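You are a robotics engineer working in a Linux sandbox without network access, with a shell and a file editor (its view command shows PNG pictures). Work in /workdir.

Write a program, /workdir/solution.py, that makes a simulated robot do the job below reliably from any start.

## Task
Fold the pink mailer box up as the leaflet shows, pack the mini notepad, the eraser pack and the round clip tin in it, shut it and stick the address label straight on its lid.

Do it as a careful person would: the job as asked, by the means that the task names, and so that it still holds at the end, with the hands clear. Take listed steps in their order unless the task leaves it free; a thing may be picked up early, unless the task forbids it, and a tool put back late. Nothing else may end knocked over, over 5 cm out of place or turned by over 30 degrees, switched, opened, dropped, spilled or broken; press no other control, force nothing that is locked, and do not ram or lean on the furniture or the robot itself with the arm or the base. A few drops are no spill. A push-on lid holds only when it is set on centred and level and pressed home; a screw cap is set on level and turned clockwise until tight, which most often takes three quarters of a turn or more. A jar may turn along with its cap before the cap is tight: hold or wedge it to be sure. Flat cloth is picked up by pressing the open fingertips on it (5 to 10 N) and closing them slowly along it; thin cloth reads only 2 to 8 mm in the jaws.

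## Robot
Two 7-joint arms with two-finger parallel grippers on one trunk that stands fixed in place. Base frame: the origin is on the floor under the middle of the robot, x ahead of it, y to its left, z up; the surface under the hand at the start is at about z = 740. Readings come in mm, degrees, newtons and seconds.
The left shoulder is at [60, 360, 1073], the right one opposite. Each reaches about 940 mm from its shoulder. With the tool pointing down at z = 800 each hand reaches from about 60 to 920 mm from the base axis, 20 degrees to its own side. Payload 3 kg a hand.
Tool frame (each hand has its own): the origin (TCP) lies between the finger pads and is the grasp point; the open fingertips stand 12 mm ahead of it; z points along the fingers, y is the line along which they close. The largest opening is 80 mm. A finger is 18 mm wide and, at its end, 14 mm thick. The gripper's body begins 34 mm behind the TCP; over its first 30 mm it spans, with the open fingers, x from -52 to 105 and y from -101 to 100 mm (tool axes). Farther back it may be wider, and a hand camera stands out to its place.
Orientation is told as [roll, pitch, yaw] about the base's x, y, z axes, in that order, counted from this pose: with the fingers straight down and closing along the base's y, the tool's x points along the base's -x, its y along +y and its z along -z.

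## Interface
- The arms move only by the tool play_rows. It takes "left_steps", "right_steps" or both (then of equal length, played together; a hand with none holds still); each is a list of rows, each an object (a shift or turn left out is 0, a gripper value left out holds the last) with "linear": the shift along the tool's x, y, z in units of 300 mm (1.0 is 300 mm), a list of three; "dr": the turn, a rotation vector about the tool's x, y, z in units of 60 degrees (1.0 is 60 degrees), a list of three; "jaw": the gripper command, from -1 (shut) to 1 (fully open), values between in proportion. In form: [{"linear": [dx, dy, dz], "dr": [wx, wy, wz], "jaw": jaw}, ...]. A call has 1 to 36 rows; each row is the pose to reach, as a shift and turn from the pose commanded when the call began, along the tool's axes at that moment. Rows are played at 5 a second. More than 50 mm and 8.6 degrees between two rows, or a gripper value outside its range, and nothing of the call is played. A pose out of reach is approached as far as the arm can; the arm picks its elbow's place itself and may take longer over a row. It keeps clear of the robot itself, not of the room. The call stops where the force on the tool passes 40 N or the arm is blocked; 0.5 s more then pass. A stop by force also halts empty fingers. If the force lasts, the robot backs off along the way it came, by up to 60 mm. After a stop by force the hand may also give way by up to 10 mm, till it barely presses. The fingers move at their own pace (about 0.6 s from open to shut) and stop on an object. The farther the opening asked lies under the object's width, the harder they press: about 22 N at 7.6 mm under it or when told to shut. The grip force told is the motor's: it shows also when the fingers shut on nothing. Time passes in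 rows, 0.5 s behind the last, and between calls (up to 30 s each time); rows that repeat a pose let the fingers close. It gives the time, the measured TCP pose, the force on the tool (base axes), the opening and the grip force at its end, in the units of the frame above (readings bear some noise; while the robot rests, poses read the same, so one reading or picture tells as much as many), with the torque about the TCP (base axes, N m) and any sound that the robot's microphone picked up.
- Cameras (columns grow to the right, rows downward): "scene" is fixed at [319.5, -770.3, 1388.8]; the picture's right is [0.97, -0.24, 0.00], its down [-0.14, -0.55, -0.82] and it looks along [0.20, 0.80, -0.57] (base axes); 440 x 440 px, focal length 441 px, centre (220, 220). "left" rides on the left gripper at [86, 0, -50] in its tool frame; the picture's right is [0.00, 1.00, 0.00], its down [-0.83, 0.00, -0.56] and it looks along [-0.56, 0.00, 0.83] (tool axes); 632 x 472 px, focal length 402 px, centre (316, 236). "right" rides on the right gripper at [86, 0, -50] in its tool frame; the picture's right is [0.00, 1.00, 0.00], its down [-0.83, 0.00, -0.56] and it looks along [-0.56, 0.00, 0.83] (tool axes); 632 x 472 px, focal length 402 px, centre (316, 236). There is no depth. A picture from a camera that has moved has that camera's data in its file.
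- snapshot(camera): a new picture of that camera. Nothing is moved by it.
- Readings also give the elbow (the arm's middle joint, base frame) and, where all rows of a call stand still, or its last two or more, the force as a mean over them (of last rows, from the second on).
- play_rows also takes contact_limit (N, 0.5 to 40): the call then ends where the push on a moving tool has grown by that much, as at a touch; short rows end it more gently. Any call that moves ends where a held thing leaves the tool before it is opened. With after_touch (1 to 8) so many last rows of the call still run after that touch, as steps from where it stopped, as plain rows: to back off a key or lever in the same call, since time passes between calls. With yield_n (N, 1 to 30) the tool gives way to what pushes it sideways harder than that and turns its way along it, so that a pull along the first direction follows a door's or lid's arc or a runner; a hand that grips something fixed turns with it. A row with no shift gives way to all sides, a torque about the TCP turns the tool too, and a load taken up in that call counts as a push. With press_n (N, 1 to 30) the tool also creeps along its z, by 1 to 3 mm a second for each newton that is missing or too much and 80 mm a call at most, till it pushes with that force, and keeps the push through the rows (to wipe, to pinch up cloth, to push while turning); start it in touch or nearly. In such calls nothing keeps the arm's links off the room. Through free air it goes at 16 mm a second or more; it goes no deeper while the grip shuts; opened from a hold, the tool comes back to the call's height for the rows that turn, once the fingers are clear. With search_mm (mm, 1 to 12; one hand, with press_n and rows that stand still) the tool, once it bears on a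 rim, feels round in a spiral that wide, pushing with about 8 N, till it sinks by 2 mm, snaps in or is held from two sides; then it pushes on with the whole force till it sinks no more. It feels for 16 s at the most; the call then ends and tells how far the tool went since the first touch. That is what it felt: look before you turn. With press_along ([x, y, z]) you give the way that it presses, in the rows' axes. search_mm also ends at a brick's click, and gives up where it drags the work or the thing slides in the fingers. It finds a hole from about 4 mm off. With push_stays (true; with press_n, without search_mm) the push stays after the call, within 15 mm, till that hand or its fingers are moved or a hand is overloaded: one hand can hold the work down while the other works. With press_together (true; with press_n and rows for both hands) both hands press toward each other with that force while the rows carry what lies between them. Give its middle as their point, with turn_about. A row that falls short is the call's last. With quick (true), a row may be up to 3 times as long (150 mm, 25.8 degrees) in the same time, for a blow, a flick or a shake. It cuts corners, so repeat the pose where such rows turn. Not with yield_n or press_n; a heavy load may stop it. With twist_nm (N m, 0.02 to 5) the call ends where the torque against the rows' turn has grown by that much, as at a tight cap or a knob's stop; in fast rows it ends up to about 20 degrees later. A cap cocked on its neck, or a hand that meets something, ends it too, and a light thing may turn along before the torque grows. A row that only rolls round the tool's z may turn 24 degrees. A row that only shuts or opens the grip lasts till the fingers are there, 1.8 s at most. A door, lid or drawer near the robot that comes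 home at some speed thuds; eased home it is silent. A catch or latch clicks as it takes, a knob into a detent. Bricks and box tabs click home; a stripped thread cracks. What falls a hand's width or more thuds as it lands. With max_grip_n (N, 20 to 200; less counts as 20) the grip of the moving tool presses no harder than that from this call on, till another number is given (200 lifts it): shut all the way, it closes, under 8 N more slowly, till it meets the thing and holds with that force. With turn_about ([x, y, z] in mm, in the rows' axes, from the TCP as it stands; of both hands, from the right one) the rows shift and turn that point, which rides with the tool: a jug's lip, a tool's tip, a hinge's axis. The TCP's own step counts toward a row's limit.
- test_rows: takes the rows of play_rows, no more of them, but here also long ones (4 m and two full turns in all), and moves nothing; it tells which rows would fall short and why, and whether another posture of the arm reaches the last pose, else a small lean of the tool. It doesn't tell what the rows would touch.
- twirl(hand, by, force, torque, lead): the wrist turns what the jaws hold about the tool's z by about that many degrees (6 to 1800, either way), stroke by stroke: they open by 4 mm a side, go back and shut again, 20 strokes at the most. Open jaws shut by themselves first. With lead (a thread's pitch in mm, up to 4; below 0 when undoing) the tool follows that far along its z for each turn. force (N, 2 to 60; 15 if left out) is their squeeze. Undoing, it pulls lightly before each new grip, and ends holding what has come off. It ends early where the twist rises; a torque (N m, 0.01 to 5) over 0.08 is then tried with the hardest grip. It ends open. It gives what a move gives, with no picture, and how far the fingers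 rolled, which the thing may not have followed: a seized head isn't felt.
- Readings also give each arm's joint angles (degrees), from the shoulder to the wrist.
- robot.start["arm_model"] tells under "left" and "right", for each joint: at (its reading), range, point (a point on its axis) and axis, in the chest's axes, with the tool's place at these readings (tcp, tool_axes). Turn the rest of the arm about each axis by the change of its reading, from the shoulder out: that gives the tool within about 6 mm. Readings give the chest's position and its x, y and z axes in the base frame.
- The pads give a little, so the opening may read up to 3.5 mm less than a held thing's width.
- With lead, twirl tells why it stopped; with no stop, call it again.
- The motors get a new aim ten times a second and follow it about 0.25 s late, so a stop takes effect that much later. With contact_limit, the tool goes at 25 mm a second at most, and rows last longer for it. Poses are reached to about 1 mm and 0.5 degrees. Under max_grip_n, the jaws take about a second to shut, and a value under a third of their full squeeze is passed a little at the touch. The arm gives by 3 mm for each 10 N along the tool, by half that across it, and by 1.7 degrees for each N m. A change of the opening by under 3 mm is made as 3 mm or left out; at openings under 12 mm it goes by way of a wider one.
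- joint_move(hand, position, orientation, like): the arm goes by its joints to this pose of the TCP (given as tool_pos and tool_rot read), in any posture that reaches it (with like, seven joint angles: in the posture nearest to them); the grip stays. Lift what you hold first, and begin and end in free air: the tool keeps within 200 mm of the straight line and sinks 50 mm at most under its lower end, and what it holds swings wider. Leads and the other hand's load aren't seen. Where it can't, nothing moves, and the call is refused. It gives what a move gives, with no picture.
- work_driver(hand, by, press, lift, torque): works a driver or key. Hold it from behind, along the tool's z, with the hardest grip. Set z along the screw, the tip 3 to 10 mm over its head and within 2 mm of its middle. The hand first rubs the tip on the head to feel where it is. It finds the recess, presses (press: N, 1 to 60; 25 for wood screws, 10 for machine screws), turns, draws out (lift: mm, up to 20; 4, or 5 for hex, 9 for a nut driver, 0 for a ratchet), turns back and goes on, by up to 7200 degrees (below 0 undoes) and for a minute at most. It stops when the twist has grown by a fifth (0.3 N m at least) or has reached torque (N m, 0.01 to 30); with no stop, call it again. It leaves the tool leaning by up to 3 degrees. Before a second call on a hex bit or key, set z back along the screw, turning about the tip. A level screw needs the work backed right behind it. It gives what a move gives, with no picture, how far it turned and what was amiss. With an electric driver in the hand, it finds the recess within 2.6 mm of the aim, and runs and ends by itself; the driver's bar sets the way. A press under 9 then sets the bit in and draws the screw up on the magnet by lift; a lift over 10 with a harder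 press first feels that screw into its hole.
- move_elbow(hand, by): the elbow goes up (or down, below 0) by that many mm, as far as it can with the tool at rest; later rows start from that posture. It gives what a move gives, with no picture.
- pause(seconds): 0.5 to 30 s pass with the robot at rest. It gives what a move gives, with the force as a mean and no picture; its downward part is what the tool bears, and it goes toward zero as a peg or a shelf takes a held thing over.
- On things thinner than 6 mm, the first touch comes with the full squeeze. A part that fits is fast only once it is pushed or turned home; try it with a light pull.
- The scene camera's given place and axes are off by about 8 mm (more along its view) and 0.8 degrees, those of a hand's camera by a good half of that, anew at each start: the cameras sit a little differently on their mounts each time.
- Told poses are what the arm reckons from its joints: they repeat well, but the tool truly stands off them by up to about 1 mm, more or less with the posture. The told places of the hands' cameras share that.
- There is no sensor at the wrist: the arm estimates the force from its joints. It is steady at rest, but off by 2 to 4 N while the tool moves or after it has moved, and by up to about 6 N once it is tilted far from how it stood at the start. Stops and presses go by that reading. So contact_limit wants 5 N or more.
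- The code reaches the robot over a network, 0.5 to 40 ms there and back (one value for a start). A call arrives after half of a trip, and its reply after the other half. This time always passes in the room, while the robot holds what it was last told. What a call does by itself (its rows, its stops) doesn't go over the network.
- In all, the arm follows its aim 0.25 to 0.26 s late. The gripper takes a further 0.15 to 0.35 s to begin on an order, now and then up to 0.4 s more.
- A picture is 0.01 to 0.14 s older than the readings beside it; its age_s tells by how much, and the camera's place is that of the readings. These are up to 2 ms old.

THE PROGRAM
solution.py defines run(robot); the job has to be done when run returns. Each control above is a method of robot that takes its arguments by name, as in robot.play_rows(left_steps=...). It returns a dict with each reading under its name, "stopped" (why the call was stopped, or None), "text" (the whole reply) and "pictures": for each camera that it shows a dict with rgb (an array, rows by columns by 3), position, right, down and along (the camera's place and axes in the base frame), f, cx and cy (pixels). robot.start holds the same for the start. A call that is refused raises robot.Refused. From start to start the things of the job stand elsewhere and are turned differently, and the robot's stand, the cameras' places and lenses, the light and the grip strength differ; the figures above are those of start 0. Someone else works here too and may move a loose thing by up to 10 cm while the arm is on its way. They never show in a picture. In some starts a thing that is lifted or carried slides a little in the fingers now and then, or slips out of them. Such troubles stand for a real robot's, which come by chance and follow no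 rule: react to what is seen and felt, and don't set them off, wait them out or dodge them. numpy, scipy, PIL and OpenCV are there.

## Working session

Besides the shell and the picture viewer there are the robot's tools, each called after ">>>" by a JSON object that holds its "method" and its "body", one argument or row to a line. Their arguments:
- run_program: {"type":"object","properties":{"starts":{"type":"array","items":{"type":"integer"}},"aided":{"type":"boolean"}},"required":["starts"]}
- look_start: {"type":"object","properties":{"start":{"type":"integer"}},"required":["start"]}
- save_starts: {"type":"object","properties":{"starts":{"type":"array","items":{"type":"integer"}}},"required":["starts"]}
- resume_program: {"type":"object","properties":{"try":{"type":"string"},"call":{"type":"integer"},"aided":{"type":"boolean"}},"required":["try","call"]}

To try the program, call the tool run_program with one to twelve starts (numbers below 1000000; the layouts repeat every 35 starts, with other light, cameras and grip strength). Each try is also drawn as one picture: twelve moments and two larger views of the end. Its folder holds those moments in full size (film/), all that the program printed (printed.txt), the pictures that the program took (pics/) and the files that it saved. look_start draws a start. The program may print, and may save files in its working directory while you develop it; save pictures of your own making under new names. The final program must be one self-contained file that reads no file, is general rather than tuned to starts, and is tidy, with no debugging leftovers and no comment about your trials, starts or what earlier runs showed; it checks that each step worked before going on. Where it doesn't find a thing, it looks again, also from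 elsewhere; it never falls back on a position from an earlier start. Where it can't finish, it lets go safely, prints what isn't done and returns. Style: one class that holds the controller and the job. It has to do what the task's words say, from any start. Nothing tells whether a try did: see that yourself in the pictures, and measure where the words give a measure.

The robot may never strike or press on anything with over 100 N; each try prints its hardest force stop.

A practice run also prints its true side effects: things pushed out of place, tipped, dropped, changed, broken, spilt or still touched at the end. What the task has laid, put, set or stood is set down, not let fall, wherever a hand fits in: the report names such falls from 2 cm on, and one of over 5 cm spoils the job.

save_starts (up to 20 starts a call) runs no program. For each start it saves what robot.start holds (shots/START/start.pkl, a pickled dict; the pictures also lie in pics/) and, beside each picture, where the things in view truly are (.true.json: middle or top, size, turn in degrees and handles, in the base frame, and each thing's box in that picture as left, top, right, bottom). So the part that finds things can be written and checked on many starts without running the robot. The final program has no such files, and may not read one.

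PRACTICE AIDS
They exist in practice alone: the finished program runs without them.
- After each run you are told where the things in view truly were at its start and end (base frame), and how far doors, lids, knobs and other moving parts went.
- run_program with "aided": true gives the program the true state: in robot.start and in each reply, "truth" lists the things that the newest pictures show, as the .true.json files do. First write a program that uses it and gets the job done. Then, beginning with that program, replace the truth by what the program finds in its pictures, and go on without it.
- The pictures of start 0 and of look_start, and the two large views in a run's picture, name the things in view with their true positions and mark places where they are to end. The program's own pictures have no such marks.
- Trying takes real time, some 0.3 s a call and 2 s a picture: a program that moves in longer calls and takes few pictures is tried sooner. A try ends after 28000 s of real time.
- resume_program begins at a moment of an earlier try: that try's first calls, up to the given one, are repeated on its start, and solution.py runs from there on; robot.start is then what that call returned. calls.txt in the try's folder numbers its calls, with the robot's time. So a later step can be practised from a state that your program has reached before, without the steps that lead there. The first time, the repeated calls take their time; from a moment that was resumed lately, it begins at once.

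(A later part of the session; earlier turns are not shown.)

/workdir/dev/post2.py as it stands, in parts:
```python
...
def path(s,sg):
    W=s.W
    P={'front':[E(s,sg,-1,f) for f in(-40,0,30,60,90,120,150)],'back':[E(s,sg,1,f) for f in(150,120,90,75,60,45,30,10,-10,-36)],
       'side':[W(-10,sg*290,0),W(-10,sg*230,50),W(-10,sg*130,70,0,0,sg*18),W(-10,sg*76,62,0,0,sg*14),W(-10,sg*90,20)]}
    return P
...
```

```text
truly, parts that move: pink mailer box right lid wing turns from 90 (shut) to 0 (open) degrees: 0 at the start, 0 to 172 on the way, 103.1 at the end; pink mailer box left inner wall turns from 90 (shut) to 0 (open) degrees: 0 at the start, -0.2 to 137.3 on the way, 92.5 at the end; pink mailer box left wall top turns from 90 (shut) to 0 (open) degrees: 0 at the start, -0.6 to 89.8 on the way, 86.9 at the end; pink mailer box left outer wall turns from 90 (shut) to 0 (open) degrees: -0 at the start, -0.1 to 90.5 on the way, 89.6 at the end; pink mailer box left back ear turns from 90 (shut) to 0 (open) degrees: 0 at the start, -48.8 to 150 on the way, 89.5 at the end; pink mailer box left front ear turns from 90 (shut) to 0 (open) degrees: -0 at the start, -45.5 to 152.6 on the way, 89.5 at the end; pink mailer box left lid wing turns from 90 (shut) to 0 (open) degrees: 0 at the start, -0.8 to 172 on the way, 97.9 at the end; pink mailer box right back ear turns from 90 (shut) to 0 (open) degrees: 0 at the start, -44.9 to 153.8 on the way, 89.5 at the end
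raise the lid: stopped in row 11 (left hand): the arm was blocked (arm near the other arm); the commanded pose is now the measured one
pack the eraser pack: stopped in row 4 (left hand): the held thing left the tool; the commanded pose is now the measured one

start 2155: the program ran to its end; ended at 1203 s after 572 calls; force stops 0; side effects: none; picture: runs/110_start2155/film.png
truly, at the start (base frame, mm): pink mailer box middle [506.0, -133.0, 741.0], turned -66.0 degrees; pink mailer box inside top [509.0, -132.0, 743.0], turned -66.0 degrees; eraser pack middle [645.0, 253.0, 748.0], turned 128.0 degrees; round clip tin middle [572.0, 141.0, 748.0], turned -8.0 degrees; address label middle [424.0, -368.0, 815.0], turned -117.0 degrees; pink mailer box right inner wall middle [589.0, -318.0, 741.0], turned to 0.0 degrees (shut 90.0, open 0.0); label feeder middle [463.0, -388.0, 777.0], turned -117.0 degrees; pink mailer box right wall top middle [574.0, -284.0, 741.0], turned to 0.0 degrees (shut 90.0, open 0.0); pink mailer box right outer wall middle [558.0, -250.0, 741.0], turned to -0.0 degrees (shut 90.0, open 0.0); pink mailer box right back ear middle [634.0, -201.0, 741.0], turned to 0.0 degrees (shut 90.0, open 0.0); pink mailer box right front ear middle [471.0, -275.0, 741.0], turned to -0.0 degrees (shut 90.0, open 0.0); pink mailer box left lid wing middle [626.0, 39.0, 741.0], turned to 0.0 degrees (shut 90.0, open 0.0); pink mailer box right lid wing middle [714.0, -157.0, 741.0], turned to 0.0 degrees (shut 90.0, open 0.0); pink mailer box left back ear middle [540.0, 9.0, 741.0], turned to 0.0 degrees (shut 90.0, open 0.0); pink mailer box left inner wall middle [422.0, 52.0, 741.0], turned to 0.0 degrees (shut 90.0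, open 0.0); yellow drawer frame middle [570.0, -590.0, 763.0], turned -90.0 degrees
truly, at the end (base frame, mm): address label middle [551.0, -18.0, 810.0], turned -89.0 degrees; pink mailer box left wall top middle [547.0, 94.0, 811.0], turned to 87.4 degrees (shut 90.0, open 0.0); pink mailer box right wall top middle [550.0, -86.0, 811.0], turned to 87.9 degrees (shut 90.0, open 0.0); pink mailer box left lid wing middle [549.0, 82.0, 783.0], turned to 98.6 degrees (shut 90.0, open 0.0); pink mailer box left outer wall middle [547.0, 98.0, 776.0], turned to 89.6 degrees (shut 90.0, open 0.0); pink mailer box right outer wall middle [550.0, -89.0, 776.0], turned to 89.6 degrees (shut 90.0, open 0.0); pink mailer box left inner wall middle [547.0, 91.0, 777.0], turned to 92.0 degrees (shut 90.0, open 0.0); pink mailer box right lid wing middle [552.0, -72.0, 783.0], turned to 103.0 degrees (shut 90.0, open 0.0); pink mailer box right inner wall middle [550.0, -82.0, 777.0], turned to 91.5 degrees (shut 90.0, open 0.0); pink mailer box lid middle [549.0, 4.0, 808.0], turned to 91.5 degrees (shut 90.0, open 0.0); pink mailer box front wall middle [492.0, 3.0, 776.0], turned to 89.4 degrees (shut 90.0, open 0.0); pink mailer box tuck flap middle [495.0, 3.0, 775.0], turned to 88.1 degrees (shut 90.0, open 0.0); pink mailer box back wall middle [605.0, 5.0, 776.0], turned to 90.9 degrees (shut 90.0, open 0.0); label feeder middle [462.0, -388.0, 777.0], turned -117.0 degrees
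truly, parts that move: pink mailer box right inner wall turns from 90 (shut) to 0 (open) degrees: 0 at the start, -0.1 to 140.7 on the way, 91.5 at the end; pink mailer box right wall top turns from 90 (shut) to 0 (open) degrees: 0 at the start, 0 to 89.7 on the way, 87.9 at the end; pink mailer box right outer wall turns from 90 (shut) to 0 (open) degrees: -0 at the start, -0 to 90.4 on the way, 89.6 at the end; pink mailer box right back ear turns from 90 (shut) to 0 (open) degrees: 0 at the start, -44 to 155.6 on the way, 89.5 at the end; pink mailer box right front ear turns from 90 (shut) to 0 (open) degrees: -0 at the start, -41.5 to 156.8 on the way, 89.5 at the end; pink mailer box left lid wing turns from 90 (shut) to 0 (open) degrees: 0 at the start, -0.2 to 172 on the way, 98.6 at the end; pink mailer box right lid wing turns from 90 (shut) to 0 (open) degrees: 0 at the start, 0 to 172 on the way, 103 at the end; pink mailer box left back ear turns from 90 (shut) to 0 (open) degrees: 0 at the start, -47.7 to 150.9 on the way, 89.5 at the end

start 2157: the program ran to its end; ended at 1137 s after 516 calls; force stops 0; side effects: none; picture: runs/110_start2157/film.png
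truly, at the start (base frame, mm): pink mailer box middle [576.0, 83.0, 741.0], turned -90.0 degrees; mini notepad middle [476.0, 384.0, 748.0], turned 124.0 degrees; pink mailer box inside top [580.0, 83.0, 743.0], turned -90.0 degrees; eraser pack middle [598.0, 383.0, 748.0], turned 130.0 degrees; round clip tin middle [684.0, 275.0, 748.0], turned -15.0 degrees; address label middle [457.0, -329.0, 815.0], turned -93.0 degrees; pink mailer box right front ear middle [486.0, -32.0, 741.0], turned to -0.0 degrees (shut 90.0, open 0.0); pink mailer box right outer wall middle [576.0, -45.0, 741.0], turned to -0.0 degrees (shut 90.0, open 0.0); pink mailer box right wall top middle [576.0, -83.0, 741.0], turned to 0.0 degrees (shut 90.0, open 0.0); pink mailer box right inner wall middle [576.0, -120.0, 741.0], turned to 0.0 degrees (shut 90.0, open 0.0); pink mailer box front wall middle [485.0, 83.0, 741.0], turned to 0.0 degrees (shut 90.0, open 0.0); pink mailer box right back ear middle [665.0, -32.0, 741.0], turned to 0.0 degrees (shut 90.0, open 0.0); pink mailer box back wall middle [667.0, 83.0, 741.0], turned to -0.0 degrees (shut 90.0, open 0.0); pink mailer box left front ear middle [486.0, 198.0, 741.0], turned to -0.0 degrees (shut 90.0, open 0.0); label feeder middle [500.0, -331.0, 777.0], turned -93.0 degrees; pink mailer box left inner wall middle [576.0, 286.0, 741.0], turned to 0.0 degrees (shut 90.0, open 0.0)
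truly, at the end (base frame, mm): address label middle [547.0, -5.0, 810.0], turned -92.0 degrees; pink mailer box left wall top middle [546.0, 104.0, 810.0], turned to 91.4 degrees (shut 90.0, open 0.0); pink mailer box right wall top middle [539.0, -76.0, 811.0], turned to 86.8 degrees (shut 90.0, open 0.0); pink mailer box left lid wing middle [547.0, 92.0, 783.0], turned to 98.8 degrees (shut 90.0, open 0.0); pink mailer box left outer wall middle [546.0, 108.0, 776.0], turned to 89.6 degrees (shut 90.0, open 0.0); pink mailer box right outer wall middle [539.0, -79.0, 776.0], turned to 89.6 degrees (shut 90.0, open 0.0); pink mailer box right lid wing middle [541.0, -62.0, 783.0], turned to 103.1 degrees (shut 90.0, open 0.0); pink mailer box left inner wall middle [546.0, 101.0, 776.0], turned to 88.0 degrees (shut 90.0, open 0.0); pink mailer box right inner wall middle [539.0, -72.0, 777.0], turned to 92.6 degrees (shut 90.0, open 0.0); pink mailer box lid middle [543.0, 14.0, 808.0], turned to 91.5 degrees (shut 90.0, open 0.0); label feeder middle [500.0, -331.0, 777.0], turned -93.0 degrees; pink mailer box front wall middle [486.0, 17.0, 776.0], turned to 89.4 degrees (shut 90.0, open 0.0); pink mailer box tuck flap middle [489.0, 16.0, 775.0], turned to 88.1 degrees (shut 90.0, open 0.0); pink mailer box back wall middle [598.0, 12.0, 776.0], turned to 90.9 degrees (shut 90.0, open 0.0); yellow drawer frame middle [620.0, -490.0, 763.0], turned -90.0 degrees
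truly, parts that move: pink mailer box right front ear turns from 90 (shut) to 0 (open) degrees: -0 at the start, -42.1 to 151.9 on the way, 89.5 at the end; pink mailer box right outer wall turns from 90 (shut) to 0 (open) degrees: -0 at the start, -0 to 90.4 on the way, 89.6 at the end; pink mailer box right wall top turns from 90 (shut) to 0 (open) degrees: 0 at the start, 0 to 89.2 on the way, 86.8 at the end; pink mailer box right inner wall turns from 90 (shut) to 0 (open) degrees: 0 at the start, 0 to 140.6 on the way, 92.6 at the end; pink mailer box front wall turns from 90 (shut) to 0 (open) degrees: 0 at the start, -0.1 to 152.9 on the way, 89.4 at the end; pink mailer box right back ear turns from 90 (shut) to 0 (open) degrees: 0 at the start, -44.3 to 152.8 on the way, 89.5 at the end; pink mailer box back wall turns from 90 (shut) to 0 (open) degrees: -0 at the start, -0 to 153.4 on the way, 90.9 at the end; pink mailer box left front ear turns from 90 (shut) to 0 (open) degrees: -0 at the start, -45.3 to 154.2 on the way, 89.5 at the end
```

```bash
cd /workdir && ls -d runs/110_* && ls runs/110_start2130*/ && ls runs/110_start2130*/pics | tail -30 && python -c "import ast;ast.parse(open('solution.py').read());print('ok')" && wc -l solution.py
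```

```text
runs/110_start2129
runs/110_start2130
runs/110_start2132
runs/110_start2133
runs/110_start2134
runs/110_start2135
runs/110_start2137
runs/110_start2140
runs/110_start2155
runs/110_start2157
calls.txt
film
film.png
pics
printed.txt
solution.py
682_left.json
682_left.png
684_left.json
684_left.png
700_left.json
700_left.png
701_right.json
701_right.png
712_left.json
712_left.png
713_right.json
713_right.png
748_left.json
748_left.png
749_right.json
749_right.png
768_left.json
768_left.png
769_right.json
769_right.png
772_right.json
772_right.png
789_left.json
789_left.png
790_right.json
790_right.png
808_left.json
808_left.png
809_right.json
809_right.png
ok
1756 solution.py
```

```bash
cd /workdir && cmp solution.py runs/110_start2130/solution.py && echo same && python - <<'E'
import glob,os
from PIL import Image, ImageDraw
ds=sorted(glob.glob('runs/110_start*'))
W,H=316,236
for part in (0,1):
    sub=ds[part*5:part*5+5]
    sheet=Image.new('RGB',(W*6,H*5))
    for r,d in enumerate(sub):
        fs=sorted(glob.glob(d+'/pics/*_left.png'),key=lambda p:int(os.path.basename(p).split('_')[0]))
        pick=fs[-7:-2]+fs[-1:]
        for c,f in enumerate(pick):
            im=Image.open(f).convert('RGB').resize((W,H))
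            ImageDraw.Draw(im).text((3,3),d[-4:]+' '+os.path.basename(f),fill=(255,255,0))
            sheet.paste(im,(c*W,r*H))
    sheet.save(f'/tmp/final_sheet{part}.png')
E
```

```text
same
```

View /tmp/final_sheet0.png

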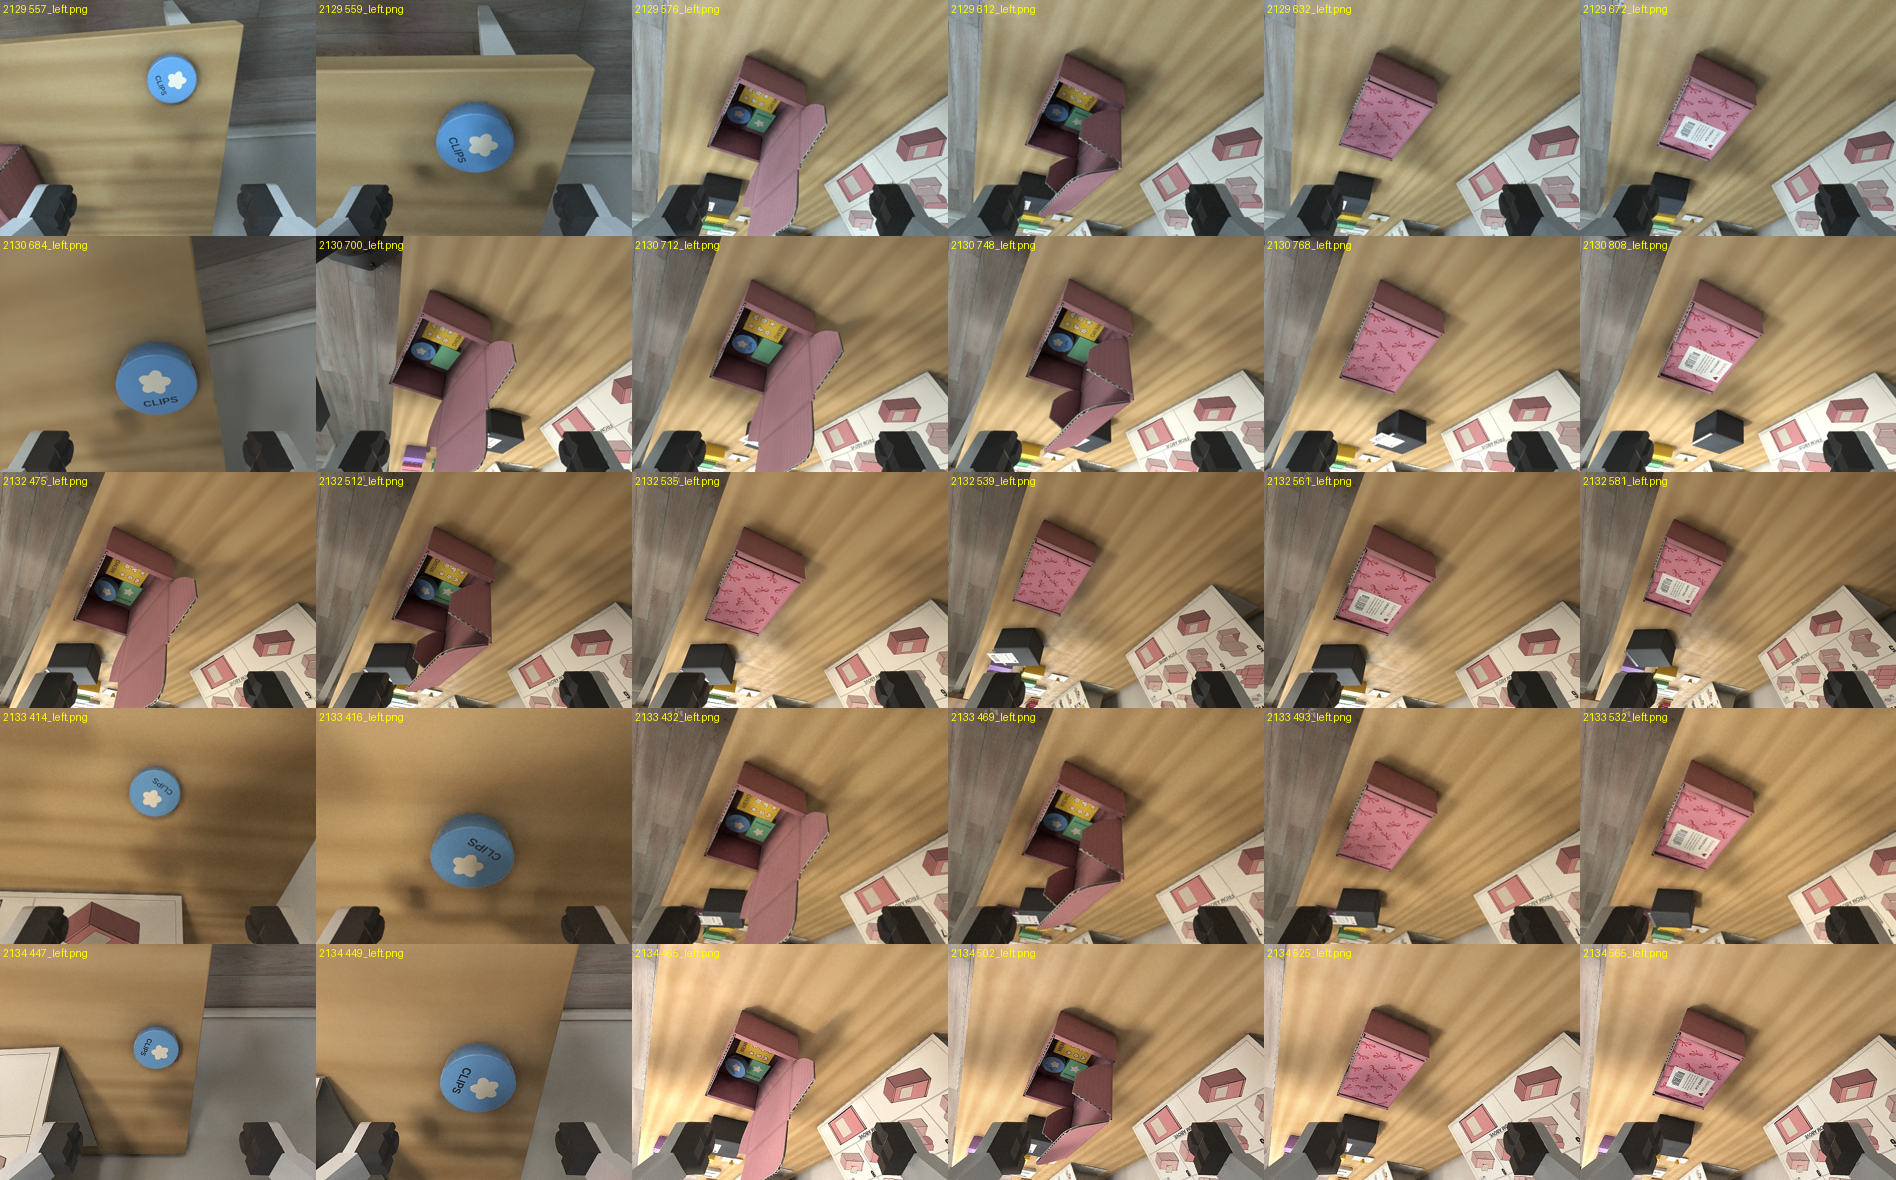

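View /tmp/final_sheet1.png

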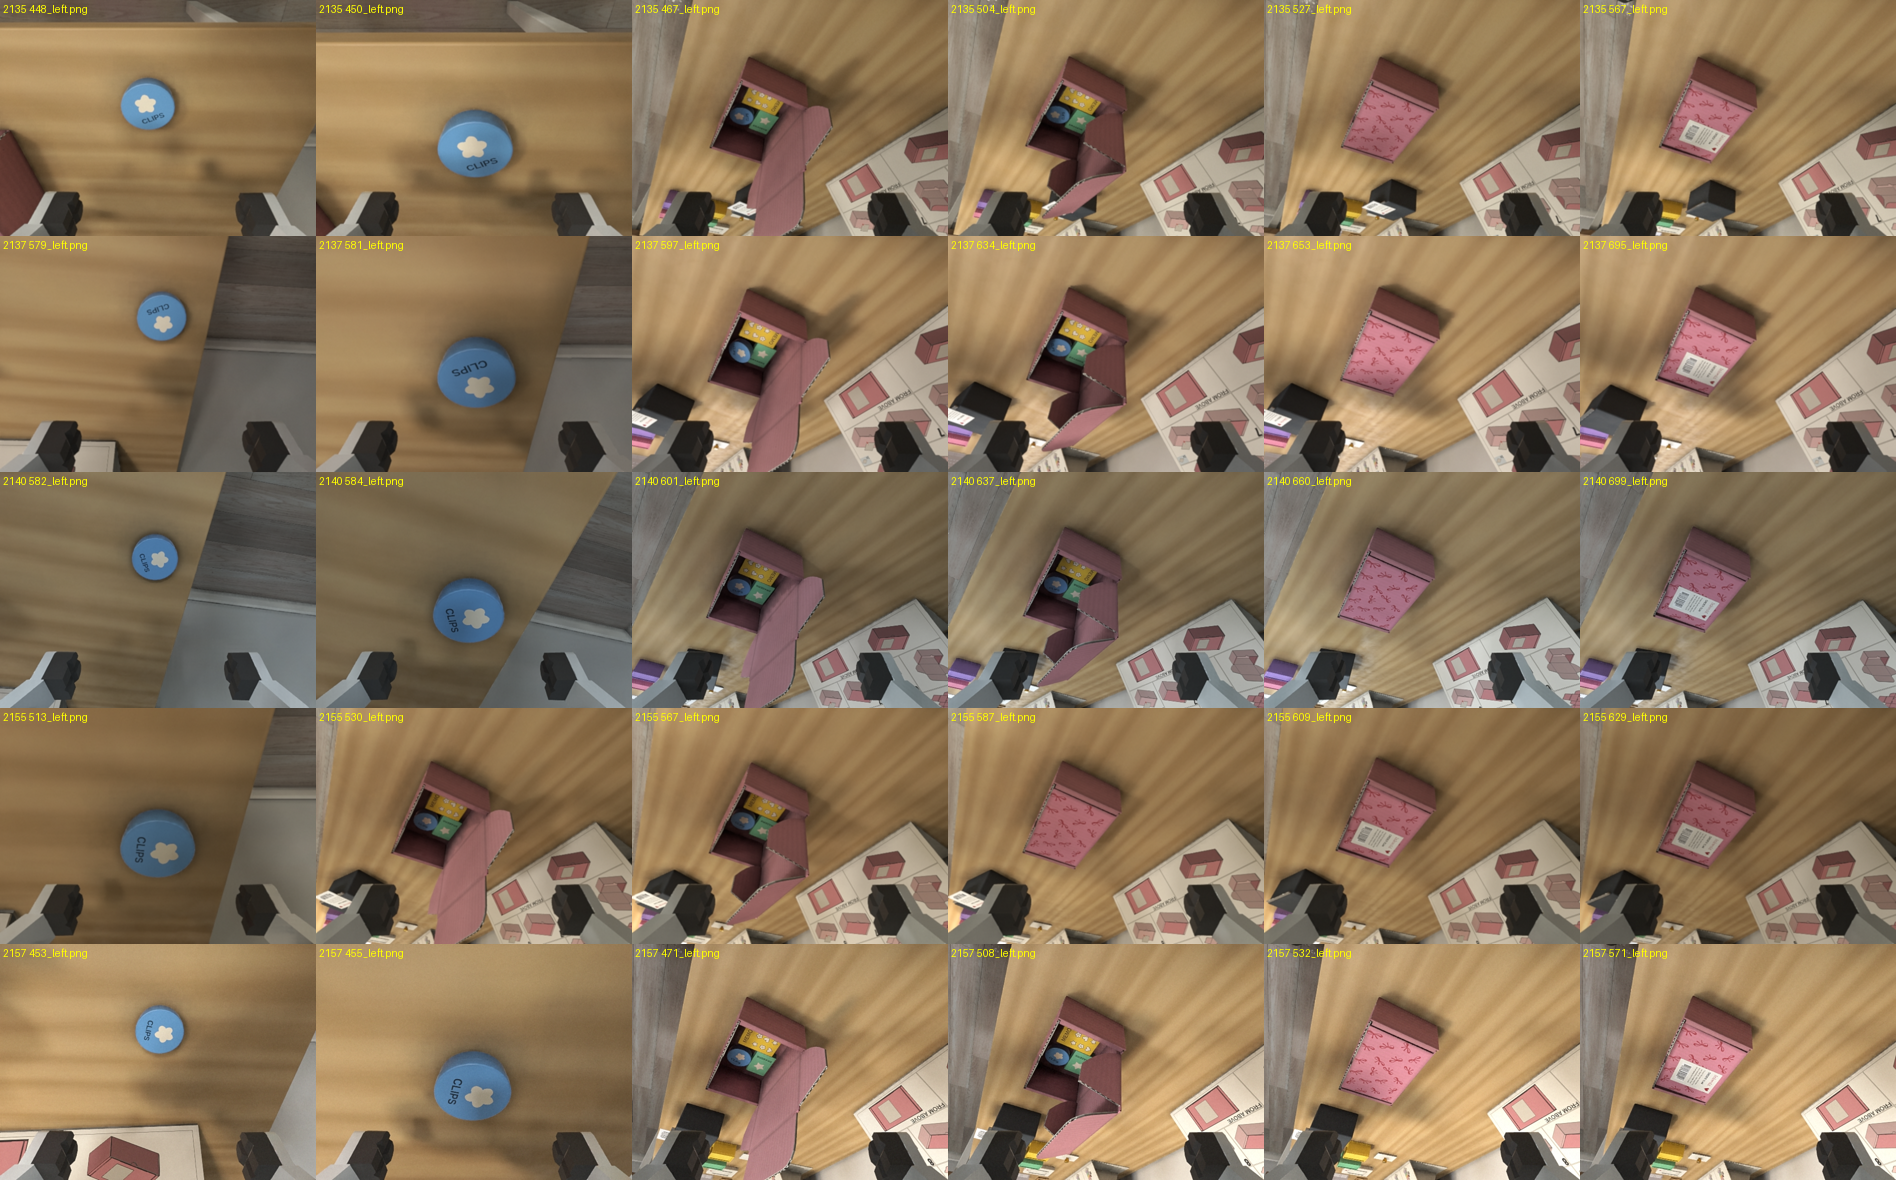

